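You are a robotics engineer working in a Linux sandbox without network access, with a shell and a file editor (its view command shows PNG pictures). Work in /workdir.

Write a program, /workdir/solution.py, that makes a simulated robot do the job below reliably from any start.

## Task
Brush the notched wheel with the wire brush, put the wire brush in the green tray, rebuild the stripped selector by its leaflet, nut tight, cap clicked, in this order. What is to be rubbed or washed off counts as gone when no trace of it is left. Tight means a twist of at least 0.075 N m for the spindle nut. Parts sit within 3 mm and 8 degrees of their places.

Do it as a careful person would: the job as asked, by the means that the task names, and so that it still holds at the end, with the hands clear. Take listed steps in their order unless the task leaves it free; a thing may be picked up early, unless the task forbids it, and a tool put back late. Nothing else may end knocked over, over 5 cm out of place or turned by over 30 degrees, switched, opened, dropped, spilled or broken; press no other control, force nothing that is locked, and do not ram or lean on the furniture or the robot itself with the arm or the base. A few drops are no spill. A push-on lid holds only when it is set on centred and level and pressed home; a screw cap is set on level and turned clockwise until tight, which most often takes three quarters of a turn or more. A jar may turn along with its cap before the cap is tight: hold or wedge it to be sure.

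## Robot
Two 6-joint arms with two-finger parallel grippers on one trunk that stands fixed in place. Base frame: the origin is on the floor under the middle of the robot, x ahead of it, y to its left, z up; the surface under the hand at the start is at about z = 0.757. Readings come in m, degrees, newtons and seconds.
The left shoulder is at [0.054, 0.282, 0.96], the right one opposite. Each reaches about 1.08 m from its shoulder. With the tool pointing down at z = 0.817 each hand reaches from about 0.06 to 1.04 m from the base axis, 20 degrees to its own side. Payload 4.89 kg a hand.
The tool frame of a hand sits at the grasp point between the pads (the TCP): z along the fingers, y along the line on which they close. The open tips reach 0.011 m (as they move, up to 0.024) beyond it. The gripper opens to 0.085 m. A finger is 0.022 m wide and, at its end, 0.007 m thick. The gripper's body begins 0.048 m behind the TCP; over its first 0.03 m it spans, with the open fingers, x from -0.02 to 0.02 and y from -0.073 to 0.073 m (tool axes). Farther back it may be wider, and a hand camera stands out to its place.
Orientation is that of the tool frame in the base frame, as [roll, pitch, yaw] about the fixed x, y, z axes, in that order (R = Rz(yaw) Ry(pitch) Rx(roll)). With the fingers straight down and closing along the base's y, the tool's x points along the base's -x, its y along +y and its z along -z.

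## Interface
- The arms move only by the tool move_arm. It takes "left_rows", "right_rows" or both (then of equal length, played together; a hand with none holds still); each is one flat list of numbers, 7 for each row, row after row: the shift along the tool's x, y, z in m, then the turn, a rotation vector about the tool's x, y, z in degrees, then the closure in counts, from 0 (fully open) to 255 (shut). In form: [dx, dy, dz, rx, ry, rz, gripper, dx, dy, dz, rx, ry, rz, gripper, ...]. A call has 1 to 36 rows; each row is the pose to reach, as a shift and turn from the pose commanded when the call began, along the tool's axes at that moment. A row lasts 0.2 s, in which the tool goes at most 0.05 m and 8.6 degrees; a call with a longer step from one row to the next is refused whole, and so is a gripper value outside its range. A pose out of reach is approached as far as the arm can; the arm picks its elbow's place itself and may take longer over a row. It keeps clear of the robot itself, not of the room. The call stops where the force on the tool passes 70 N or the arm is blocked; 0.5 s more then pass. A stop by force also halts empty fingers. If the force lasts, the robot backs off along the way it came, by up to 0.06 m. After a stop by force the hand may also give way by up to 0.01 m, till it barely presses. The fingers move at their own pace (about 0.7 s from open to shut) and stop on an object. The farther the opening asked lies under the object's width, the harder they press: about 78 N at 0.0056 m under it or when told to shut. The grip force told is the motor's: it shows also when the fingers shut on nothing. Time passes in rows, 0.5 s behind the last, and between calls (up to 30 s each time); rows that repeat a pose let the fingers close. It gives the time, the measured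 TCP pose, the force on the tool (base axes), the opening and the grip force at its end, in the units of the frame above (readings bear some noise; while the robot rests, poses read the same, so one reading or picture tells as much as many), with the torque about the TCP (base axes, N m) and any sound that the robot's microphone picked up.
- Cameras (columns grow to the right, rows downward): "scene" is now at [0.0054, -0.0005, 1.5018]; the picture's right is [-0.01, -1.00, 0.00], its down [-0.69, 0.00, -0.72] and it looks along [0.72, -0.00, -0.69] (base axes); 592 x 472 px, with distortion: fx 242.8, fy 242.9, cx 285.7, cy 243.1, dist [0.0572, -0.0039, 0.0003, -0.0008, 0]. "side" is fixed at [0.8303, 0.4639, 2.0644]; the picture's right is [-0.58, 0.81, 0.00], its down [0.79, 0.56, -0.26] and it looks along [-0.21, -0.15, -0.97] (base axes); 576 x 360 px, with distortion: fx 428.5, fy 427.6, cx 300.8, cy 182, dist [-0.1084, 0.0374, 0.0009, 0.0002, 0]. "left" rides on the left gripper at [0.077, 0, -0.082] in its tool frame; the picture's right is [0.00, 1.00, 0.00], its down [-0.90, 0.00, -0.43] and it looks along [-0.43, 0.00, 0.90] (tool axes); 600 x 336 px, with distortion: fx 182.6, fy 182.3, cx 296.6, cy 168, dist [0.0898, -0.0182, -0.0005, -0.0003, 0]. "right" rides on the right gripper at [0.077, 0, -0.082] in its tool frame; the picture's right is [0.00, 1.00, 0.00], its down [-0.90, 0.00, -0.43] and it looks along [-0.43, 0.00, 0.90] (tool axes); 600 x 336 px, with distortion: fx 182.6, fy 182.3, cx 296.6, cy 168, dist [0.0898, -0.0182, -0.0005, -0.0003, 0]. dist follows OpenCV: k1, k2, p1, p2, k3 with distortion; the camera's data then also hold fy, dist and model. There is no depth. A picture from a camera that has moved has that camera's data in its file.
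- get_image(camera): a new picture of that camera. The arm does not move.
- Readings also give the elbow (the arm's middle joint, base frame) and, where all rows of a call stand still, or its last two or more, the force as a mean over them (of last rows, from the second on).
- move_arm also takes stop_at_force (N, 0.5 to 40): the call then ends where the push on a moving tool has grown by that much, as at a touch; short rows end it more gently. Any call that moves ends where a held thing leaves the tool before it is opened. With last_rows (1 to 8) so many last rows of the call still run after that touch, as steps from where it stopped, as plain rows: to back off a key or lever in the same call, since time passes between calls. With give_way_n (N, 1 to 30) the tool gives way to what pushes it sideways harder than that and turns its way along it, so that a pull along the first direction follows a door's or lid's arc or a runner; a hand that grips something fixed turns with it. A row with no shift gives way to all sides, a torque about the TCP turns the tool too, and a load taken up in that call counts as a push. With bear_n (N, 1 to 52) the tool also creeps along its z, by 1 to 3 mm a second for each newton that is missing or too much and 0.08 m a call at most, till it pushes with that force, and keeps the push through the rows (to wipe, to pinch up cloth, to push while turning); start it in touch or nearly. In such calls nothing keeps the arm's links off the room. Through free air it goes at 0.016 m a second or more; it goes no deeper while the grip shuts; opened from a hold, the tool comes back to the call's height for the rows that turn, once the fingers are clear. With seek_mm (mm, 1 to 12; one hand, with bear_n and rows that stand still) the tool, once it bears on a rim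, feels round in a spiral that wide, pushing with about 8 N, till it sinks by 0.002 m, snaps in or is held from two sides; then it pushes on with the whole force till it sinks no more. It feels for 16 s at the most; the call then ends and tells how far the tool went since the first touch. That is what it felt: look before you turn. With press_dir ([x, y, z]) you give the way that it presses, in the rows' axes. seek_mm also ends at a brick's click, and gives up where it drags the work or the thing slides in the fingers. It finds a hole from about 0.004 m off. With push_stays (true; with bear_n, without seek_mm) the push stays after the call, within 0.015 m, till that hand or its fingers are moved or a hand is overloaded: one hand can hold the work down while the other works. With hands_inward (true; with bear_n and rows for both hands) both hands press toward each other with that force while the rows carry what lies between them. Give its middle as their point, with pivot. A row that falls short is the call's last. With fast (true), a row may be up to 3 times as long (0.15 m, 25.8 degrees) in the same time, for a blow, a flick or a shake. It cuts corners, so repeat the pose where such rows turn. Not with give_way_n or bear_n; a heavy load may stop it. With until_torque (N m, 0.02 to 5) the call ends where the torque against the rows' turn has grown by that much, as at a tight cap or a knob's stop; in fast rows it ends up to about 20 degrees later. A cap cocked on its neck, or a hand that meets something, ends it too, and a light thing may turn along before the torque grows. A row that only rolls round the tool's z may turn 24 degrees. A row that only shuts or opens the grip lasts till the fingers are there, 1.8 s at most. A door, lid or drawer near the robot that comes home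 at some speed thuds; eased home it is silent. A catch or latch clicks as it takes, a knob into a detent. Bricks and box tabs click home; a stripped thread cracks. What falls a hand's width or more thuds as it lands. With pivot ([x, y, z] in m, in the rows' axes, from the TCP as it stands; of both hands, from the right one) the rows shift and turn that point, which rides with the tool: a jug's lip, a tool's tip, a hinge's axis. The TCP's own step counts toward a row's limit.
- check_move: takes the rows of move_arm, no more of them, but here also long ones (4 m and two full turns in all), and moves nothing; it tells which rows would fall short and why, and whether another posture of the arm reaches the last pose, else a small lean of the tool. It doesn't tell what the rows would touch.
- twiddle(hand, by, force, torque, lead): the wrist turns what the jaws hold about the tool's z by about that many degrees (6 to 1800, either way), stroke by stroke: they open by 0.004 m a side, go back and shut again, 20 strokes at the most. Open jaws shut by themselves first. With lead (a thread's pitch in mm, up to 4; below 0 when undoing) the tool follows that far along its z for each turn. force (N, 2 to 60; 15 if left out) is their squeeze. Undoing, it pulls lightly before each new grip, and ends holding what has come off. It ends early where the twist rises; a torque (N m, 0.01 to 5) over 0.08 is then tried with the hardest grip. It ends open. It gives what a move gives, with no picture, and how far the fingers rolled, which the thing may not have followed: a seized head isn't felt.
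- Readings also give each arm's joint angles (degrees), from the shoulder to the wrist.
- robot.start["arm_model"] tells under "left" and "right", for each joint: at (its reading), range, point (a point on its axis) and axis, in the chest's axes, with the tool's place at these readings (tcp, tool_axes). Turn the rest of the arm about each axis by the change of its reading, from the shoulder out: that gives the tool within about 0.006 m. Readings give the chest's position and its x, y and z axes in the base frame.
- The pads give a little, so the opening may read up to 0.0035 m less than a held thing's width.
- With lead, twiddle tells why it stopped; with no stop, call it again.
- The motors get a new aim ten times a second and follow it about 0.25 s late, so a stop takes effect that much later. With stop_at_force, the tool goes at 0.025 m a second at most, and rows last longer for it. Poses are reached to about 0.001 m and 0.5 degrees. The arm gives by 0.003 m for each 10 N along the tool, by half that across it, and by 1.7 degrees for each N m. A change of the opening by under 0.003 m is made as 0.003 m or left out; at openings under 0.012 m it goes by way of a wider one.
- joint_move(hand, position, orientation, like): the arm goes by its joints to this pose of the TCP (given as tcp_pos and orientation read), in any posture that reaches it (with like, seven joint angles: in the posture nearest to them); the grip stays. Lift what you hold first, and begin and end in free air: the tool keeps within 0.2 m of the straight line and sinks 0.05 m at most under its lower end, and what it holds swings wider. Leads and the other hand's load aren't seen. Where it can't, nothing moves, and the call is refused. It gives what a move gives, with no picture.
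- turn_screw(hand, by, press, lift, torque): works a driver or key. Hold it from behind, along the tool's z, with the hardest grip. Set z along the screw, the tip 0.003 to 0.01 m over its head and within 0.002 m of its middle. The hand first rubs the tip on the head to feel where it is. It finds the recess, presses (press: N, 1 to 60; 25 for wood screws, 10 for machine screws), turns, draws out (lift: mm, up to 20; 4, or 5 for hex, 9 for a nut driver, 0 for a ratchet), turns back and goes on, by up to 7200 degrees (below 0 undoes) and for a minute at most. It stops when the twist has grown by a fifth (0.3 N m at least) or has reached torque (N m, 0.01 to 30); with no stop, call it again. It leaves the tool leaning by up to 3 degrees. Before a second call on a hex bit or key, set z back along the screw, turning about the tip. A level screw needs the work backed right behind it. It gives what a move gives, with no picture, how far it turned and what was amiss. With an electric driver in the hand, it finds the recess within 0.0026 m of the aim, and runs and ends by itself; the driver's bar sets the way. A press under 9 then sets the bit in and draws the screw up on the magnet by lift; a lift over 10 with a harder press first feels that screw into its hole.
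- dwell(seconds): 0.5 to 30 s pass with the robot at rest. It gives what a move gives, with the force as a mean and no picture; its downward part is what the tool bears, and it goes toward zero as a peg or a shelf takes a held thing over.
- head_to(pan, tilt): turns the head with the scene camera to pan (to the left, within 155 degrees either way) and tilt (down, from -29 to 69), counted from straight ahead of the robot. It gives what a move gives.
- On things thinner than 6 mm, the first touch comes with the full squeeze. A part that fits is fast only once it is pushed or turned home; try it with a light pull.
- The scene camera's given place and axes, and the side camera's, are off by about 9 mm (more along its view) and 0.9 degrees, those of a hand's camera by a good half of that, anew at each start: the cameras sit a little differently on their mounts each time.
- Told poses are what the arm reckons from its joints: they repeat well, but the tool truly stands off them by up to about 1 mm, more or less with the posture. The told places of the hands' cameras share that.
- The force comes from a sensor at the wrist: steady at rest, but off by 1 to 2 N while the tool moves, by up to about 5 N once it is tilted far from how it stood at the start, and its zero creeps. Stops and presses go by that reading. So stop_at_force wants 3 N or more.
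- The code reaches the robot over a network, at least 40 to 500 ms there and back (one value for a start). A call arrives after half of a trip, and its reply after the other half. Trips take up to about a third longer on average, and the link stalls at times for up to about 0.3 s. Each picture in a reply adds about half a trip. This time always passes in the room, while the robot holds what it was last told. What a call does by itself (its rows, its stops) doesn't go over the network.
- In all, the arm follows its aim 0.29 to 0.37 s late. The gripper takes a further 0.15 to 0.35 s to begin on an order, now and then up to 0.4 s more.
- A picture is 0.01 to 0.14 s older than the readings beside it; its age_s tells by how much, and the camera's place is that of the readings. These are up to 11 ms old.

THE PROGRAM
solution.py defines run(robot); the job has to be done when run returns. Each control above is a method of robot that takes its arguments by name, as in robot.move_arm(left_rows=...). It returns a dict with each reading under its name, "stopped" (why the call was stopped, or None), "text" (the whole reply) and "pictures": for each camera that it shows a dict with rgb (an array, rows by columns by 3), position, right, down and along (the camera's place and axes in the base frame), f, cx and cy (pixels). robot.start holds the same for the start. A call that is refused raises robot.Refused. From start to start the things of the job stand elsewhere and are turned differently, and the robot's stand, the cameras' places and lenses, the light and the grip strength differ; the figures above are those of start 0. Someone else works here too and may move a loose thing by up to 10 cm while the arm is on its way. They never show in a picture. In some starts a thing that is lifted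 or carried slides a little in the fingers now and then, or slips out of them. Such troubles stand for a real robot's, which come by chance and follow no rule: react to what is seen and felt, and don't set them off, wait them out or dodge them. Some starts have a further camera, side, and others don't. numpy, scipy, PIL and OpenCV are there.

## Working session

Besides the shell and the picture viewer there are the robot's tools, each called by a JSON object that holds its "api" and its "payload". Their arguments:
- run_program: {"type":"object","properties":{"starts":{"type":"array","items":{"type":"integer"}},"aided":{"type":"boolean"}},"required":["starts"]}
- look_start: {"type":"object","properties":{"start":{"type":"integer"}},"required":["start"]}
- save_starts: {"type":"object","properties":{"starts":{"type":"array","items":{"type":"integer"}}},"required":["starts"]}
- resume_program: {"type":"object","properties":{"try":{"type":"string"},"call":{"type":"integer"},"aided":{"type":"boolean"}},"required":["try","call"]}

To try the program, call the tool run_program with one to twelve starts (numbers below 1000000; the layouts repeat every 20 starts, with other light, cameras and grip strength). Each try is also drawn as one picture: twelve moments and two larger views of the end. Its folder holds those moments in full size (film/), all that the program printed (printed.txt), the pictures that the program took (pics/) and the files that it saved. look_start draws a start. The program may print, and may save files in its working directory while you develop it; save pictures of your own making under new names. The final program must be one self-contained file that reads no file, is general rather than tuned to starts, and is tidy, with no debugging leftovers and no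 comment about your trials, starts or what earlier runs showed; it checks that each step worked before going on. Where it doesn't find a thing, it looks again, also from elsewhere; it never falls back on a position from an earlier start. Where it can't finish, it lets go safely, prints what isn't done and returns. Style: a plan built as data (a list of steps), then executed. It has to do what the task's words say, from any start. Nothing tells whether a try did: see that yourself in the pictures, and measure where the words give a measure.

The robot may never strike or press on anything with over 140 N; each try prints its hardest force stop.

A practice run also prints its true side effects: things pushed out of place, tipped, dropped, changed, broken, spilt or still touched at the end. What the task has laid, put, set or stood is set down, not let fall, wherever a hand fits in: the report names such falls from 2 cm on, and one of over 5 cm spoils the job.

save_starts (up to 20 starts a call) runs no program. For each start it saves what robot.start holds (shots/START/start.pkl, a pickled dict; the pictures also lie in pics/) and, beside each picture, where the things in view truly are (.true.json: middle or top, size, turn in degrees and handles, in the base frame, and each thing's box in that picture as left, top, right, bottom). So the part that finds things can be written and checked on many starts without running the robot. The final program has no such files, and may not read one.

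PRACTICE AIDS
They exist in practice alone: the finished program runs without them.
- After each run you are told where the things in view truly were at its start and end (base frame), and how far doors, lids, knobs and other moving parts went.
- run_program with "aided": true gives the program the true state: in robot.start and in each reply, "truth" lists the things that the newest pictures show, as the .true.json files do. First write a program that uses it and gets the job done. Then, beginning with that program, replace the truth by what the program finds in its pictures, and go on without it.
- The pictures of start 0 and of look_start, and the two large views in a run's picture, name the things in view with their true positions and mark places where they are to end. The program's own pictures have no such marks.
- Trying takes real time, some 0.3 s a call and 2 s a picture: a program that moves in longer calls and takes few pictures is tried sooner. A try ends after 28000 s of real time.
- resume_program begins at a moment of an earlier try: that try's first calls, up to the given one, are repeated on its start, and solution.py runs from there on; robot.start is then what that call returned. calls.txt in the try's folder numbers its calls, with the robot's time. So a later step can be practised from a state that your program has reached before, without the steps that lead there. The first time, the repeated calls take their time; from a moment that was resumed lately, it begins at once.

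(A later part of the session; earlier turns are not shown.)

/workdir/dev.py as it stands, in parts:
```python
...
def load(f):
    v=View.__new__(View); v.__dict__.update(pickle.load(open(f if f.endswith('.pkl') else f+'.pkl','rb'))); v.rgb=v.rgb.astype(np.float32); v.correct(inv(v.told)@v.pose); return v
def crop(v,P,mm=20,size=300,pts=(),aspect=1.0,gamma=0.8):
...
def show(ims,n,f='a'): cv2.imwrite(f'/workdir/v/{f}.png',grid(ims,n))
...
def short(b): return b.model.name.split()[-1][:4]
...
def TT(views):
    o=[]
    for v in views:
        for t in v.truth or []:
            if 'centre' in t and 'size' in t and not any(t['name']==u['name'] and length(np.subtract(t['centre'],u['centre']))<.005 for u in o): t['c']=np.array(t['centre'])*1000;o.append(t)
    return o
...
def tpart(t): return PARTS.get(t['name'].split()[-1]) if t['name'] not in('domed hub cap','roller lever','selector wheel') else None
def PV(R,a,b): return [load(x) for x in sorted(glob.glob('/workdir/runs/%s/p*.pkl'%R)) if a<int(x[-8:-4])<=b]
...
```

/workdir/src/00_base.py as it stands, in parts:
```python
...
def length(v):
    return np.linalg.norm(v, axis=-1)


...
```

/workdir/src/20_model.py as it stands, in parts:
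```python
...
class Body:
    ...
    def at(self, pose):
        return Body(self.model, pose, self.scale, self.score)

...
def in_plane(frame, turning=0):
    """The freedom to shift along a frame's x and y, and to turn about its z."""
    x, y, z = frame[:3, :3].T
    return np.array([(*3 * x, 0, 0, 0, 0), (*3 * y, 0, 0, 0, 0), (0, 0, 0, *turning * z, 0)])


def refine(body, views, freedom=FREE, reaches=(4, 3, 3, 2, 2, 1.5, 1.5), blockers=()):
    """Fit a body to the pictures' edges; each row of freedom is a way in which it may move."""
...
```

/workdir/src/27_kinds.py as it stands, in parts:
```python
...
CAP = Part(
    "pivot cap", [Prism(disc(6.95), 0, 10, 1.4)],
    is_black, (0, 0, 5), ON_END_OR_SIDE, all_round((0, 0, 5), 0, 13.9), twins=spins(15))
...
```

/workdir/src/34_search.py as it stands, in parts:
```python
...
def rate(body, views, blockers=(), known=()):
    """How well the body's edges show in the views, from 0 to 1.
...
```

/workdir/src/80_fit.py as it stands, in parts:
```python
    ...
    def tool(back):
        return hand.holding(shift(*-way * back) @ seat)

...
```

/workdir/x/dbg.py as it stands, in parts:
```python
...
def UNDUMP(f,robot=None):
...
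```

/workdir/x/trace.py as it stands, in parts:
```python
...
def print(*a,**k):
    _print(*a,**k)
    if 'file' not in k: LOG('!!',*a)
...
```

```bash
cd /workdir && X='^[0-9]* rate ' W=230 ./lg 027_start3 738 800 | head -30; echo; n=$(grep "STEP 8" runs/027_start16/log.txt | sed 's/^\[\([0-9]*\).*/\1/'); X='^[0-9]* rate \|pick\| gap [0-9.]* of\|true-held\|confirm' W=230 ./lg 027_start16 $n; grep -h "commanded pose" -r runs/01[5-7]*/*.txt | head -3 | cut -c1-400
```

```text
738 housing moved [-1.14 0.58] 0.96
738 STATE h-89 whee 1,-1,74 y-2 t0 | arm -1,-22,35 y-2 t0 | spin 0,-1,58 y-2 t0 | spri -44,26,69 y67 t0 | leve -44,14,75 y0 t3 | nut 0,-1,88 y170 t0 | cap 3,67,125 y-90 t0
743 touch [-43.6 26.7 85.5] y90 gap 13.1 F [-1.2 -0.9 0.4] Tz 0.01
744 bear [-43.8 27.4 85.4] y90 gap 13.1 F [-3.8 -0.1 12.1] Tz 0.0
745 > move_arm the left tool went since the first touch: [-0.0019, 0.0012, 0.0003] | stopped in row 6 (left hand): it sank and bears again, or is held from two sides
745 bear [-44.8 25.9 86. ] y90 gap 13.1 F [-1. -0.8 0.5] Tz 0.01
746 bear [-44.7 28.2 79.4] y90 gap 13.1 F [-10.6 1.4 42.3] Tz -0.01
747 GO miss [1.12 1.02 -14.05] [0.3 -0.3 -0.25] at [758.2 298.9 867.7] [-1.2, 36.6, 0.0, 82.8, 119.6, 89.7, 0.1] [0.2 0.2 14.9]
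747 !! click on the cap: the left hand was held up
748 GO miss [-1.2 -0.9 -6.99] [-0.1 0.6 -0. ] at [757. 298. 892.8] [-1.1, 35.0, 0.0, 81.2, 115.8, 89.8, 0.2] [-1.1 -0.4 -0.1]
748 !! click on the cap: the left hand was held up
750 touch [266.5 -240.7 -11. ] y59 gap 13.1 F [-1.2 -0.7 1. ] Tz 0.01
762 search cap L1.38 [252.1 -228.7 -4. ] y85 t2 | cap 0.79 t90
762 confirm cap L1.38 [252.1 -228.7 -3.8] y81 t0
762 pick left w 13.9 ah 0.0 open 21 cost 34 tilt 0
769 gap 13.1 of 13.2
772 true-held [0.8 -1.7 0.4] tilt 20 dyaw -172 
778 STATE h-88 whee 1,0,74 y-2 t0 | arm -1,-21,35 y-3 t0 | spin 0,1,58 y-2 t0 | spri -43,27,69 y66 t0 | leve -43,15,75 y-1 t4 | nut 1,0,88 y169 t0 | cap 4,68,114 y-87 t0
783 touch [-43.9 27. 88.7] y90 gap 13.1 F [-0.7 0. 1.2] Tz 0.0
784 bear [-43.8 27.5 85.4] y90 gap 13.1 F [-1.3 -0.3 12.9] Tz 0.0
785 > move_arm the left tool went since the first touch: [-0.0004, 0.0008, 0.0001] | stopped in row 6 (left hand): it sank and bears again, or is held from two sides
785 bear [-44.5 26.5 85.6] y90 gap 13.1 F [-3.6 -0.3 3.5] Tz 0.0
786 bear [-44.1 27.7 79.5] y90 gap 12.9 F [-8.2 0.5 42.4] Tz 0.0
787 GO miss [0.87 0.28 -14.06] [0.1 0.3 0. ] at [756.9 299. 867.2] [-1.1, 36.7, 0.0, 82.5, 118.8, 89.9, 0.6] [1.1 0. 14.1]
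787 !! click on the cap: the left hand was held up
787 FAILED
789 > move_arm right hand out of reach, approached as far as the arm can: row 22 (row 22: the arm would meet the other arm; short by 0.022 m and 1.0 degrees)
789 GO miss [-16.26 -56.79 16.87] [0.11 1.38 2.61] at [685.6 253.8 912.8] [38.9, 56.7, 0.0, 45.6, 120.9, 90.6, 4.2] [-0.8 0.6 -0.4]
789 CRASH Traceback (most recent call last):

435 STEP 8 screw the nut tight
459 STATE h-93 whee 1,0,75 y0 t0 | arm 0,-21,35 y0 t0 | spin 0,1,57 y0 t0 | nut 13,64,113 y-164 t0
464 touch [0.1 0.6 91. ] y90 gap 12.8 F [-0.8 0.2 0.3] Tz 0.02
465 twiddle [-1.3 0.9 89.3] y90 gap 19.6 F [-1.1 -0.4 -0.5] Tz 0.0
466 twiddle [0.7 1.5 87.2] y89 gap 19.6 F [-0.8 0.1 0.1] Tz 0.0
467 twiddle [0.6 0.9 85. ] y89 gap 19.6 F [-0.6 -0.1 -0.2] Tz 0.01
468 > twiddle fingers rolled: 107.0 | strokes: 3 | stopped: the twist at the wrist rose to the torque asked for
468 twiddle [1.7 0.3 84.6] y-14 gap 19.6 F [-1. -0.4 -0.2] Tz 0.0
470 >  row 21 (left hand): the torque grew by the amount asked
472 >  row 6 (left hand): the torque grew by the amount asked
483 STATE h-94 whee 1,1,75 y-7 t0 | arm 0,-21,35 y-2 t0 | spin 0,1,57 y-7 t0 | nut 0,1,88 y33 t0
483 SEAT nut L1.02 [0.4 -0.6 -0.9] [-2. -1. 3.] [-0.4 -6.3]
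484 STEP 9 turn the wheel back to its middle notch
500 STATE h-94 whee 1,1,75 y-1 t0 | arm 0,-21,35 y-2 t0 | spin 1,1,57 y-2 t0 | nut 1,1,88 y39 t0
501 STEP 10 put on the spring
510 plan_move to spring L1.34 [107.8 -229.5 -2.6] y60 t0 tool tilt 10
518 touch [110.4 -234.7 -11. ] y61 gap 12.4 F [-1.6 -0.3 0.6] Tz 0.04
529 search spring L1.35 [107.7 -229.1 -2.8] y87 t2 | spring 0.59 t90
544 STATE h-94 whee 1,1,75 y-1 t0 | arm 0,-21,35 y-2 t0 | spin 1,1,57 y-2 t0 | spri -61,13,113 y-47 t0 | nut 1,1,88 y39 t0
550 touch [-43.8 26.6 62. ] y-31 gap 12.4 F [-0.8 0.3 0.4] Tz 0.01
561 STATE h-94 whee 1,1,75 y-1 t0 | arm 0,-21,35 y-2 t0 | spin 1,1,57 y-2 t0 | spri -44,26,69 y-65 t0 | nut 1,1,88 y39 t0
561 SEAT spring L1.12 [-0.1 0. -0.5] [1. -0. -0.] [-2.4 -0.1]
562 STEP 11 put on the detent lever
571 plan_move to lever L1.36 [108.7 -229.3 -3.1] y-36 t18 tool tilt 2
580 touch [118.2 -225.4 -7.5] y-36 gap 8.8 F [-1.1 -0.5 0.5] Tz 0.02
591 search lever L1.15 [109.7 -229.2 -3.9] y-37 t18 | lever 0.73 t180
606 STATE h-94 whee 1,1,75 y-1 t0 | arm 0,-21,35 y-2 t0 | spin 1,1,57 y-2 t0 | spri -44,26,69 y-65 t0 | leve 9,55,113 y-19 t17 | nut 1,1,88 y39 t0
612 touch [-43.8 26.9 74.5] y-9 gap 13.6 F [-1.8 -0.2 1.1] Tz 0.04
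624 STATE h-94 whee 0,1,75 y-9 t0 | arm -1,-21,35 y-2 t0 | spin 0,1,57 y-7 t0 | leve -45,15,75 y-5 t5 | nut 0,1,88 y33 t0
624 SEAT lever L0.85 [-1.1 0.3 -0.4] [2. 3. -3.] [-3.4 -10.5]
625 STEP 12 click on the cap
649 STATE h-94 whee 0,1,75 y-9 t0 | arm -1,-21,35 y-2 t0 | spin 0,1,57 y-7 t0 | spri -45,26,69 y-66 t0 | leve -45,15,75 y-5 t5 | nut 0,1,88 y33 t0 | cap 12,65,113 y136 t0
654 touch [-43.9 26.6 85.7] y90 gap 13.6 F [-1.7 0. 0.7] Tz 0.0
655 > move_arm heard: snap
655 bear [-43.8 26.7 84.3] y90 gap 13.6 F [-3.2 0.8 12.1] Tz 0.01
656 bear [-43.7 26.8 84.3] y90 gap 13.6 F [-3.1 0.6 11.6] Tz 0.0
666 STATE h-94 whee 0,1,75 y-9 t0 | arm -1,-21,35 y-2 t0 | spin 0,1,57 y-7 t0 | leve -45,15,75 y-5 t4 | nut 0,1,88 y33 t0 | cap -45,26,89 y148 t0
666 SEAT cap L1.29 [0.2 -0.5 -0.8] [-2. 1. 0.] [-3.7 -6.8]
667 STEP 13 put on the brass shoe
676 plan_move to shoe L1.40 [108.4 -229.5 -3.9] y150 t0 tool tilt 60
685 touch [111.5 -235.4 -9.1] y150 gap 11.6 F [-2. -0.1 1.7] Tz 0.22
711 STATE h-94 whee 0,1,75 y-9 t0 | arm -1,-21,35 y-2 t0 | spin 0,1,57 y-7 t0 | spri -45,26,69 y-66 t0 | leve -45,15,75 y-5 t4 | shoe 12,69,113 y168 t0 | nut 0,1,88 y33 t0 | cap -45,26,89 y148 t0
716 touch [-2. -47.8 34.9] y-2 gap 17.7 F [-1.1 -0.8 0.8] Tz 0.01
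717 touch [-0.4 -48.3 35.1] y-2 gap 17.7 F [-0.3 -0.3 0.3] Tz 0.0
729 STATE h-94 whee 0,1,75 y-8 t0 | arm 0,-21,35 y-1 t0 | spin 0,1,57 y-6 t0 | spri -45,26,69 y-66 t0 | leve -45,15,75 y-5 t4 | shoe -1,-48,39 y178 t0 | nut 0,1,88 y34 t0 | cap -45,26,89 y148 t0
729 SEAT shoe L1.54 [-0.8 -0.4 -0.1] [0. 1. -3.] [-0.8 -7.7]
730 STEP 14 plug in the back cable adjuster
754 STATE h-94 whee 0,1,75 y-8 t0 | arm 0,-21,35 y-1 t0 | spin 0,1,57 y-6 t0 | spri -45,26,69 y-66 t0 | leve -45,15,75 y-5 t4 | shoe -1,-48,39 y178 t0 | adju -80,15,115 y79 t90 | nut 0,1,88 y34 t0 | cap -45,26,89 y148 t0
760 touch [67.5 31.8 69.5] y-0 gap 12.4 F [-1.1 1.7 -0.4] Tz -0.11
761 > move_arm the right tool went since the first touch: [0.0032, 0.007, -0.0007] | stopped in row 3 (right hand): it sank and bears again, or is held from two sides
761 bear [55.1 35.9 69.3] y-1 gap 12.4 F [-1.2 0.2 0. ] Tz -0.14
779 search housing L2.34 [-5.5 3.4 43.3] y3 t0
787 housing moved [-5.64 1.73] 2.79
787 STATE h-91 whee 0,1,75 y-8 t0 | arm -1,-21,35 y-2 t0 | spin 0,1,57 y-6 t0 | spri -45,26,69 y-66 t0 | leve -44,15,75 y-5 t4 | shoe -1,-48,39 y178 t0 | adju 63,31,70 y89 t94 | nut 0,1,88 y34 t0 | cap -45,26,89 y148 t0
787 SEAT adjuster L1.90 [0.7 -0.4 -1.2] [-15. 2. -1.] [-2.2 -8.1]
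788 STEP 15 plug in the front cable adjuster
797 search adjuster L0.02 [299.7 -106.1 5.4] y171 t6
818 search adjuster L1.62 [263.3 -25.8 5.4] y-15 t3
841 STATE h-91 whee 0,1,75 y-8 t0 | arm -1,-21,35 y-2 t0 | spin 0,1,57 y-6 t0 | spri -45,26,69 y-66 t0 | leve -44,15,75 y-5 t4 | shoe -1,-48,39 y178 t0 | adju 63,31,70 y89 t94 | adju 18,79,113 y-14 t90 | nut 0,1,88 y34 t0 | cap -4
846 touch [62.1 9.8 70. ] y-0 gap 12.4 F [-1.1 1.1 0.3] Tz -0.16
858 STATE h-91 whee 0,1,75 y-8 t0 | arm -1,-21,35 y-2 t0 | spin 0,1,57 y-6 t0 | spri -45,27,69 y-66 t0 | leve -45,15,75 y-5 t4 | shoe -1,-48,39 y178 t0 | adju 63,31,70 y89 t94 | adju 62,10,70 y89 t94 | nut 0,1,88 y34 t0 | cap -45,
858 SEAT adjuster L1.42 [0.6 -0.3 -1.4] [-12. 1. -2.] [-3.1 -8.4]
858 ALL DONE
869 END 530 MB []
floor [ -0.   -36.1   25.05] [0.1  0.2  0.04] gap 12.1 F [ 0.1 -0.1  0.3] T [0.   0.01 0.  ] t 37.5 stopped in row 5 (left hand): the force on the tool changed by as much as was asked; the commanded pose now lies on the row's line, as far along as the tool got
in [ 0.02  1.18 26.07] [ 0.    0.1  -0.06] gap 12.1 F [ 0.3  0.  -0.3] T [-0.03  0.07  0.  ] t 43.2 stopped in row 21 (left hand): the force on the tool changed by as much as was asked; the commanded pose now lies on the row's line, as far along as the tool got
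down [ 0.08  0.13 25.15] [ 0.1   0.1  -0.06] gap 12.1 F [-0.1 -0.3  0.8] T [ 0.04 -0.01  0.  ] t 46.2 stopped in row 5 (left hand): the force on the tool changed by as much as was asked; the commanded pose now lies on the row's line, as far along as the tool got
```

```bash
cd /workdir && cat src/34_search.py
```

```text
SURE, LIKELY = 1.0, 0.74


class Relief:
    """The height of everything on the bench, in cells of 1 mm."""

    CORNER, SHAPE = np.array([150, -1000]), (1100, 1900)

    def __init__(self, floor, bodies=(), clutter=()):
        self.z = np.full(self.SHAPE, floor, np.float32)
        self.bodies, self.layers = bodies, {}
        if len(clutter):
            self.add(clutter)
            self.z = cv2.dilate(self.z, np.ones((9, 9)))
        for body in bodies:
            self.add(body.world(body.model.skin))
        self.z = cv2.morphologyEx(self.z, cv2.MORPH_CLOSE, np.ones((3, 3)))

    def cells(self, points):
        return tuple(np.clip(points[..., i] - self.CORNER[i] + 0.5, 0, self.SHAPE[i] - 1).astype(np.int32) for i in (0, 1))

    def add(self, points):
        np.maximum.at(self.z, self.cells(points), points[:, 2].astype(np.float32))

    def height(self, points, margin=0):
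        """The height under the points, with every thing widened by margin (or slimmed, below 0)."""
        if margin not in self.layers:
            self.layers[margin] = (cv2.dilate if margin > 0 else cv2.erode)(self.z, np.ones((2 * abs(margin) + 1,) * 2))
        return self.layers[margin][self.cells(points)]

    def lift(self, points, margin=-1):
        """How far each set of points has to rise to rest on what lies under it."""
        return (self.height(points, margin) - points[..., 2]).max(-1)

    def rested(self, body):
        return body.at(raised(body.pose, self.lift(body.feelers)))


def best_views(views, point, radius, count):
    merit = [view.shows(point, radius) ** 2 / length(view.eye - point) for view in views]
    return [views[i] for i in np.argsort(merit)[::-1][:count] if merit[i] > 0.4 * max(merit)]


def uncovered(view, prisms):
    """The pixels that show neither the fingers nor these prisms (given by their vertices)."""
    free = view.free.copy()
    for vertices in prisms:
        if ((vertices - view.eye) @ view.pose[:3, 2]).min() > 20:
            cv2.fillConvexPoly(free, cv2.convexHull(np.round(view.project(vertices)).astype(np.int32)), 0)
    return cv2.erode(free, np.ones((7, 7)))


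def disagreement(views, relief, grid, prisms):
    """How much the views differ on the ground at the grid's points: they do where something lies there."""
    details, weights = [], []
    upper = grid[..., 2] > grid[..., 2].min() + 4
    for view in views:
        pixels, rays = view.project(grid), view.eye - grid
        seen = (sample(uncovered(view, prisms), pixels, cv2.INTER_NEAREST) > 0) & (length(rays) < 360)
        for rise in (1, 3, 6):
            seen &= relief.height(grid + rays * rise / rays[..., 2:]) < grid[..., 2] + rise
        logs, detail = np.log(sample(view.rgb, pixels) + 20), 0
        for level in (upper, ~upper):
            mask = (seen & level).astype(np.float32)[..., None]
            fine, coarse = (blur(logs * mask, sigma) / (blur(mask, sigma)[..., None] + 1e-6) for sigma in (0.9, 6))
            detail += (fine - coarse) * mask
        details.append(detail)
        weights.append(np.float32(seen * (200 / length(rays)) ** 4))
    shares = np.array(weights)[..., None] / (np.sum(weights, 0)[..., None] + 1e-3)
    common = (shares * details).sum(0)
    contrast = cv2.morphologyEx(common, cv2.MORPH_GRADIENT, np.ones((3, 3))).mean(-1)
    return np.sqrt((shares * (details - common) ** 2).sum(0).mean(-1)) - 0.12 * contrast


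def find_lumps(views, relief, grid, prisms, least):
    """Sets of ground points (of a 2 mm grid) on which unknown things lie, the plainest first."""
    grid = np.dstack([grid[..., :2], relief.height(grid)])
    merit = ndimage.median_filter(disagreement(views, relief, grid, prisms), 7)
    lumps = []
    while merit.max() > least and len(lumps) < 25:
        peak = np.unravel_index(merit.argmax(), merit.shape)
        labels = ndimage.label((merit > 0.025 + 0.05 * merit[peak]) & (length(grid - grid[peak]) < 80))[0]
        lump = labels == labels[peak]
        lumps.append(grid[lump])
        merit[ndimage.binary_dilation(lump, iterations=3)] = 0
    return [lump for lump in lumps if len(lump) > 10]


def find_ridges(cloud, bench, span):
    """Poses of long, narrow and low things in a cloud of points, the plainest first."""
    step, centre, reach = 3.0, np.array([750, 0, bench]), 600
    cloud = cloud[length(cloud - centre) < reach - step] - centre
    heights = np.zeros((int(2 * reach / step),) * 2, np.float32)
    np.maximum.at(heights, tuple(((cloud[:, 1::-1] + reach) / step + 0.5).astype(int).T), cloud[:, 2])
    ridges = []
    for yaw in range(0, 180, 3):
        grid = level_grid(turn(Z, yaw), (-reach, reach), (-reach, reach), 0, step)
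        turned = sample(heights, (grid[..., :2] + reach) / step, cv2.INTER_NEAREST)
        low, tall, taken = (cv2.blur(cells.astype(np.float32), (int(span / step), 5))
                            for cells in ((turned > 9) & (turned < 42), turned >= 42, turned > 12))
        fit = low - tall - sum(np.roll(taken, rows, 0) for rows in (-11, -7, 7, 11))
        cell = np.unravel_index(fit.argmax(), fit.shape)
        ridges.append((fit[cell], shift(*centre + grid[cell]) @ turn(Z, yaw)))
    return [pose for fit, pose in sorted(ridges, key=lambda entry: -entry[0]) if fit > 0.08]


def guess_poses(part, scale, spot, views, relief):
    """Bodies of this part, with their heads within 4.5 mm of the spot, whose edges match the views best."""
    lies = part.lies[:, :3, :3]
    feelers = ((part.feelers - part.head) * scale @ lies.transpose(0, 2, 1)).astype(np.float32)
    squares = (spot + corners((-3, 0, 3), (-3, 0, 3), [0])).astype(np.float32)
    lifts = relief.lift(squares[:, None, None] + feelers)
    spot = np.r_[spot[:2], np.median(lifts)]
    centres = lifts + (lies @ (part.mass_centre - part.head))[:, 2] * scale
    square, lie = np.nonzero(centres < centres.min(1, keepdims=True) + 0.3 * part.radius + 2)
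    heads = ((squares[square] + lifts[square, lie, None] * Z)[:, None] + corners((-0.75, 0.75), (-0.75, 0.75), [0])).reshape(-1, 3)
    lie = np.repeat(lie, 4)
    directions, all_points, all_tangents = part.aspects
    fit = np.zeros(len(lie))
    for view in views:
        aspect = (unit(view.eye - spot) @ lies @ directions.T).argmax(1)
        turned = lies.transpose(0, 2, 1).astype(np.float32)
        flatten = (view.project(spot + np.eye(3) * 0.5) - view.project(spot - np.eye(3) * 0.5)).astype(np.float32)
        offsets = (all_points[aspect] - part.head.astype(np.float32)) @ turned * np.float32(scale)
        nearness = 1 / (1 + offsets @ np.float32(view.pose[:3, 2] / ((spot - view.eye) @ view.pose[:3, 2])))
        along = unit(all_tangents[aspect] @ (turned @ flatten))
        phase = -(along[..., 0] - 1j * along[..., 1]) ** 2
        pixels = (offsets @ flatten * nearness[..., None])[lie] + np.float32(view.project(heads) + 0.5)[:, None]
        index = pixels[..., 1].astype(np.int32) * view.free.shape[1] + pixels[..., 0].astype(np.int32)
        fit += (view.soft_edges.take(index, mode="clip") * phase[lie]).real.mean(1) / len(views)
        keep = np.argsort(-fit)[:len(fit) // 4 + 300]
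        fit, heads, lie = fit[keep], heads[keep], lie[keep]
    bodies = []
    while len(bodies) < 4 and fit.max() > 0:
        best = fit.argmax()
        bodies.append(Body(part, shift(*heads[best]) @ part.lies[lie[best]] @ shift(*-part.head * scale), scale))
        bodies[-1].score = fit[best] * colour_share(bodies[-1], views)
        fit[(np.einsum("nij,ij->n", lies, lies[lie[best]]) > 2.6)[lie]] = 0
    return bodies


def colour_share(body, views):
    inside = body.world(body.model.skin[::len(body.model.skin) // 150])
    shares = [body.model.colour(view.tint(view.project(inside))).mean() for view in views]
    return np.clip(0.2 + np.mean(shares) / 0.7, 0, 1)


def rate(body, views, blockers=(), known=()):
    """How well the body's edges show in the views, from 0 to 1.

    Long straight edges count for less, and those that it shares with known bodies not at all.
    """
    total, weights = 0, 5.0
    for view in views:
        _, pixels, normals, outline, _ = body.edges(view, blockers)
        if len(pixels):
            offsets, trust = find_edges(view, pixels, normals, 1.5)
            field = view.edge_field.view(np.float32).reshape(*view.free.shape, 2)
            along = unit(sample(field, pixels + normals * offsets[:, None])) @ [1, 1j] * (normals @ [1, -1j]) ** 2
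            rarity = ((normals @ normals.T > 0.96).mean(1) + 0.03) ** -0.6
            weight = np.where(outline, 1, 0.6) * rarity / rarity.mean()
            for other in known:
                _, taken, across, _, _ = other.edges(view)
                apart = pixels[:, None] - taken
                weight[((np.abs((apart * across).sum(2)) < 1.5) & (length(apart) < 6) & (np.abs(normals @ across.T) > 0.94)).any(1)] = 0
            total += weight @ (trust * np.exp(-0.5 * (offsets / 0.6) ** 2) * along.real.clip(0) ** 4)
            weights += weight.sum()
    return total / weights


def settle(guess, views, relief):
    """The guess fitted to the views (large things stay level), and scored by its edges, colour and support."""
    blockers = [body for body in relief.bodies if body.model.hides(body.local(guess.feelers + Z), body.local(views[0].eye)).any()]
    freedom = np.diag([3, 3, 0.5, 0, 0, 5, 0] if guess.model.radius > 60 else [3, 3, 1, 5, 5, 10, 0])
    body = refine(guess, views, freedom, (2.5, 2, 2, 1.5, 1.5), blockers)
    afloat = max(abs(relief.lift(body.world(body.model.skin[::20]))) - 1.5, 0)
    shown = np.mean([view.sees(view.project(body.feelers)) for view in views])
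    body.score = rate(body, views, blockers) * colour_share(body, views) * min(0.3 + shown, 1) / (1 + (afloat / 4) ** 2)
    return body


def polish(body, views, relief):
    """Try the poses that are easily mistaken for this one, for as long as they fit better."""
    best = ranked([body] + [settle(body.at(body.pose @ miss), views, relief) for miss in body.model.near_misses])[0]
    return polish(best, views, relief) if best.score > 1.05 * body.score else best


def on_own_merit(body, views, relief):
    """The body, scored without the edges that it borrows from the things round it."""
    share = rate(body, views, known=relief.bodies) / (rate(body, views) + 1e-9)
    return Body(body.model, body.pose, body.scale, body.score * min(share, 1))


def search(parts, scale, ground, views, relief):
    """The bodies of these parts that fit best with their heads over these ground points, best first."""
    spots = np.unique(np.round(ground[:, :2] / 9), axis=0) * 9
    spots = np.c_[spots, np.zeros(len(spots))]
    guesses = [ranked(guess for spot in spots for guess in guess_poses(part, scale, spot, views, relief)) for part in parts]
    guesses = [guess for some in guesses for guess in some[:10 if some and some[0].model.radius > 18 else 4]]
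    best = max((guess.likeness for guess in guesses), default=0)
    bodies = ranked(settle(guess, views, relief) for guess in guesses if guess.likeness > 0.55 * best)
    return ranked(on_own_merit(polish(body, views, relief), views, relief) for body in bodies[:3])


def search_along(part, scale, line, views, relief):
    """The body of a long part that fits best along the x axis of a level pose.

    It loses score if it fits nearly as well the other way round, as on any long thing.
    """
    bodies = []
    for lie in part.lies:
        for way, offset in itertools.product(spins(180), range(-90, 91, 30)):
            body = relief.rested(Body(part, line @ way @ lie @ shift(*-part.middle * scale), scale))
            body = refine(body.at(body.frame(offset)), views, np.diag([5, 5, 0, 0, 0, 3, 0]), (6, 4, 3, 2))
            body = max((body.at(body.frame(slide)) for slide in range(-15, 16, 3)), key=lambda b: rate(b, views))
            bodies.append(settle(body, views, relief))
        best = ranked(bodies)[0]
        if best.likeness > 1.3 * SURE:
            break
    rival = max(body.score for body in bodies if body.pose[:3, 0] @ best.pose[:3, 0] < 0)
    return Body(part, best.pose, scale, min(best.score, 3 * best.score - 2.5 * rival))


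def ranked(bodies):
    return sorted(bodies, key=lambda body: -body.likeness)


def levelled(body, views, relief):
    """The body set flat on the ground, if the views show it nearly so."""
    axes = np.r_[body.pose[:3, :3].T, -body.pose[:3, :3].T]
    up = axes[axes[:, 2].argmax()]
    if angle(up, Z) > max(4.5, 90 / body.model.radius):
        return body
    flat = body.at(shift(*body.middle) @ turn(unit(np.cross(up, Z)), angle(up, Z)) @ shift(*-body.middle) @ body.pose)
    lift = relief.lift(flat.world(flat.model.skin)) + 0.5 * flat.model.cell
    if abs(lift) > 2.5:
        return body
    return body.at(refine(flat.at(raised(flat.pose, lift)), views, LEVEL, (2, 1.5, 1.5)).pose)
```

```bash
cd /workdir && cat > t.py <<'E'
from dev import *
for f in sorted(glob.glob('runs/02[67]_*/h*.p')):
    try:
        ld=UNDUMP(f); v=load(f.replace('/h0','/p0')[:-2])
    except Exception as e: continue
    held=ld.at(v.tool@ld.pose)
    seen=refine(held,[v],in_plane(v.tool))
    d=(seen.middle-held.middle)@v.tool[:3,:3]
    ts=[t for t in v.truth or [] if 'size' in t and 'centre' in t and t['name'].split()[-1]==ld.model.name.split()[-1]]
    tr=np.full(3,np.nan)
    if ts:
        t=min(ts,key=lambda t:length(np.array(t['centre'])*1000-held.middle));tr=(np.array(t['centre'])*1000-held.middle)@v.tool[:3,:3]
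    print(short(ld),'%.1f,%.1f'%tuple(d[:2]),'true %.1f,%.1f,%.1f'%tuple(tr),'r %.2f %.2f'%(rate(held,[v]),rate(seen,[v])))
E
python3 t.py | sort | awk '{a[$1]=a[$1] " | " $2 " T" $4 " " $6 ">" $7} END{for(k in a)print k,a[k]}' | cut -c1-700; grep -h " touch " runs/02[67]*/log.txt | sed 's/.*touch//; s/gap.*//; s/  */ /g' | awk '{gsub(/[][]/," "); if ($1*$1<6000 && $2*$2<3000) printf "%s,%s,%s ", $1,$2,$3}' | tr ' ' '\n' | sort -t, -k3 -n | tr '\n' ' '
```

```text
spri  | -0.1,-0.1 T0.8,0.1,-0.6 0.41>0.45 | -0.2,-0.2 T1.3,-0.4,-0.6 0.37>0.38 | -0.2,-0.4 T0.5,0.2,-0.1 0.39>0.44 | -0.2,0.1 T-0.4,0.4,0.2 0.23>0.22 | 0.1,0.1 T0.4,0.2,-0.4 0.24>0.25
leve  | -0.4,0.0 T0.2,-0.3,-0.6 0.30>0.36 | 0.1,0.3 T0.8,-0.9,0.2 0.36>0.38 | 0.2,-0.1 T0.7,-0.0,-1.5 0.32>0.33
cap  | 0.4,0.3 T-0.4,-0.5,0.3 0.34>0.47 | 0.7,-0.2 T0.8,-0.5,-0.2 0.22>0.47 | 0.8,0.1 T0.4,-0.2,-0.5 0.22>0.45 | 1.2,0.4 T1.0,-0.5,0.0 0.11>0.50 | 1.4,0.4 T0.3,-0.2,0.7 0.07>0.41
nut  | -1.1,0.1 T-0.4,-0.9,-0.4 0.10>0.30 | -1.7,-0.2 T-0.9,0.0,-1.4 0.08>0.30 | 0.0,-0.5 T-0.8,0.1,-0.6 0.28>0.31 | 0.2,-0.2 T-0.5,-0.6,-0.6 0.22>0.20 | 0.2,0.4 T0.3,0.2,0.1 0.20>0.22 | 0.4,0.1 T0.2,-0.5,-0.0 0.16>0.19 | 0.5,0.2 T0.2,0.2,-0.3 0.22>0.22 | 0.5,0.5 T-0.3,0.4,0.0 0.21>0.27 | 2.3,-0.5 T1.1,-0.0,0.3 0.11>0.29
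whee  | -0.1,-0.3 T-0.2,-0.3,-0.0 0.45>0.48 | -0.1,-0.4 T-0.5,-0.4,-0.7 0.42>0.50 | -0.2,-0.4 T-0.5,-0.1,-0.4 0.36>0.42 | -0.3,-0.1 T0.1,-0.4,0.1 0.39>0.39 | -0.4,-0.2 T0.4,-0.3,-0.1 0.42>0.50 | -0.8,-0.0 T-0.5,0.0,-0.5 0.35>0.54 | -1.0,0.0 T-1.3,0.0,-0.2 0.25>0.32 | 0.1,-0.5 T0.7,-0.3,-0.7 0.29>0.33 | 0.1,-1.2 T0.2,0.2,-1.4 0.25>0.44 | 0.2,0.3 T0.1,0.1,-0.6 0.30>0.35 | 0.2,0.5 T-0.3,0.2,-0.2 0.23>0.31 | 0.4,-0.0 T0.0,-0.0,-0.4 0.33>0.35 | 0.4,-0.1 T0.3,-0.3,-0.9 0.37>0.46 | 0.4,-0.1 T0.8,0.3,0.8 0.26>0.30 | 0.5,-0.1 T0.3,-0.1,-1.0 0.41>0.47 | 0.5,-0.4 T0.3,0.1,0.2 0.27>0.32 | 0.7,0.1 T-0.0,0.3,0.5 0.25>0.32 | 1.7,-0.0 T1.3,0.4,-0.1 0.18>0.28
brus  | -0.8,-0.5 T0.1,0.2,4.6 0.08>0.33 | -2.2,-0.2 Tnan,nan,nan 0.23>0.30 | -3.8,-0.0 Tnan,nan,nan 0.33>0.34 | 0.9,-0.2 T-0.5,-0.8,5.3 0.30>0.28 | 0.9,-0.5 T-0.6,0.0,5.2 0.29>0.26 | 1.0,-0.9 T0.7,-0.3,0.6 0.25>0.33 | 1.1,-0.7 T0.3,-0.3,-0.2 0.28>0.32 | 1.2,0.1 T0.1,0.0,4.0 0.23>0.25
shoe  | 1.4,0.1 T1.0,-0.3,1.4 0.03>0.41
arm  | -0.1,-0.5 T-0.7,-0.2,0.1 0.37>0.45 | -0.4,-0.1 T0.0,0.3,-0.7 0.43>0.46 | -0.4,-0.2 T-0.3,-0.2,-0.7 0.40>0.46 | -0.6,-0.2 T-0.3,-1.1,0.0 0.39>0.44 | -0.7,-0.2 T-0.1,-0.8,-0.0 0.34>0.35 | -0.7,0.1 T0.1,1.0,0.8 0.32>0.48 | -1.4,0.1 T0.3,-0.8,-1.2 0.27>0.41 | 0.0,-0.4 T-0.4,-0.3,0.2 0.32>0.34
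spin  | -0.2,-0.2 T0.4,-1.2,-0.3 0.27>0.30 | -0.5,0.1 T-0.5,-0.4,-0.4 0.28>0.31 | -0.7,0.1 T-0.6,-0.7,-0.6 0.23>0.30 | -0.8,-0.2 T-0.1,1.2,-1.1 0.22>0.30 | 0.0,0.2 T0.3,-0.5,-0.6 0.33>0.36 | 0.2,-0.2 T-0.5,0.3,-0.7 0.37>0.39 | 0.2,0.3 T0.5,-0.4,-0.2 0.30>0.38 | 1.8,-0.5 T0.8,0.4,0.3 0.18>0.34
adju  | -0.2,-0.8 T0.1,-0.9,0.3 0.28>0.47 | -0.6,-0.5 T0.2,-0.4,-0.4 0.28>0.42
-0.4,-35.9,24.2 0.1,1.5,24.2 0.2,-35.5,24.2 -0.1,0.9,24.3 -0.8,-35.3,24.3 0.1,-35.1,24.3 0.1,0.3,24.3 0.2,0.3,24.3 0.7,0.9,24.4 -0.1,0.3,24.5 0.3,0.6,24.5 0.4,1.1,24.5 -0.1,-35.7,24.6 -0.2,0.2,24.6 -0.1,1.,24.7 0.1,1.,24.7 0.2,0.3,24.8 -0.1,-36.1,24.9 0.6,1.1,24.9 0.2,1.,25. 0.,1.3,25.3 -0.1,0.9,25.6 -0.2,0.9,25.9 0.,1.,25.9 0.4,0.3,25.9 -0.4,1.,26.3 -0.,0.9,27.2 -0.1,-35.5,27.2 -0.5,-35.6,27.6 0.5,0.5,27.8 0.,0.9,28.8 0.6,0.4,28.8 -2.,-47.8,34.9 -0.4,-48.3,35.1 -43.7,26.3,61.1 -43.4,26.5,61.6 -43.8,26.9,61.7 -43.9,26.7,61.9 -43.8,26.6,62. -43.6,27.2,62.1 0.2,0.,64.6 0.,0.2,65.4 -0.2,0.5,65.6 0.,0.5,65.6 0.3,0.1,65.6 0.7,0.2,65.7 0.5,0.6,65.8 -0.5,0.3,66.3 67.5,31.8,69.5 62.1,9.8,70. -43.8,26.9,74.5 -43.6,27.,74.6 -44.,27.1,75.5 -43.6,26.7,85.5 -43.9,26.6,85.7 -44.1,26.1,85.8 -43.2,26.7,88.3 -43.9,27.,88.7 0.1,0.2,89.5 0.5,0.3,89.9 0.1,-0.,90.1 0.1,0.2,90.1 0.5,0.3,90.5 0.1,1.3,90.6 0.1,0.6,91. 0.1,0.,91.1 0.5,-0.1,91.3 
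```

```bash
cd /workdir && cat > t.py <<'E'
from dev import *
d=UNDUMP('runs/027_start1/s0693.p');vs=d['views']+PV('027_start1',693,699)
t=[t for t in TT(vs) if t['name']=='pivot cap'][0];print(t)
ims=[crop(v,t['c'],14,220,gamma=0.55) for v in vs]
vs=PV('027_start1',705,722);t=[t for t in TT(vs) if t['name']=='pivot cap'][0]
ims+=[crop(v,t['c'],14,220,gamma=0.55) for v in vs]
show(ims,5)
E
python3 t.py
```

```text
Traceback (most recent call last):
  File "/workdir/t.py", line 3, in <module>
    t=[t for t in TT(vs) if t['name']=='pivot cap'][0];print(t)
      ~~~~~~~~~~~~~~~~~~~~~~~~~~~~~~~~~~~~~~~~~~~~~^^^
IndexError: list index out of range
```

View /workdir/v/a.png

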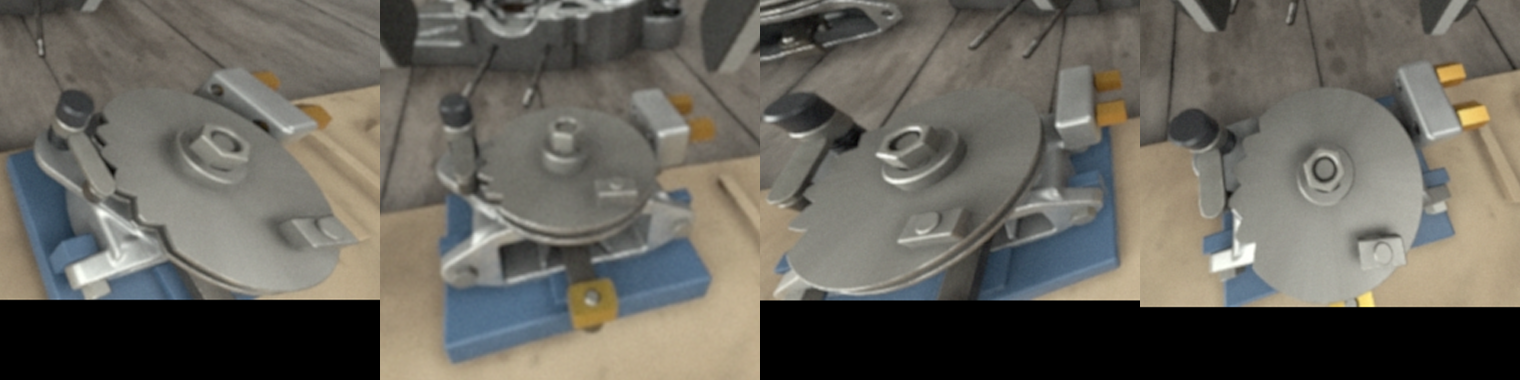

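```bash
cd /workdir && cat > t.py <<'E'
from dev import *
d=UNDUMP('runs/027_start1/s0693.p');vs=d['views']+PV('027_start1',693,699)
print({t['name'] for t in TT(vs) if 'cap' in t['name']})
t=[t for t in TT(vs) if tpart(t) is CAP][0]
ims=[crop(v,t['c'],14,200,gamma=0.55) for v in vs]
vs=PV('027_start1',705,722);t=[t for t in TT(vs) if tpart(t) is CAP][0]
ims+=[crop(v,t['c'],14,200,gamma=0.55) for v in vs]
show(ims,5)
E
python3 t.py
```

```text
{'black pivot cap'}
```

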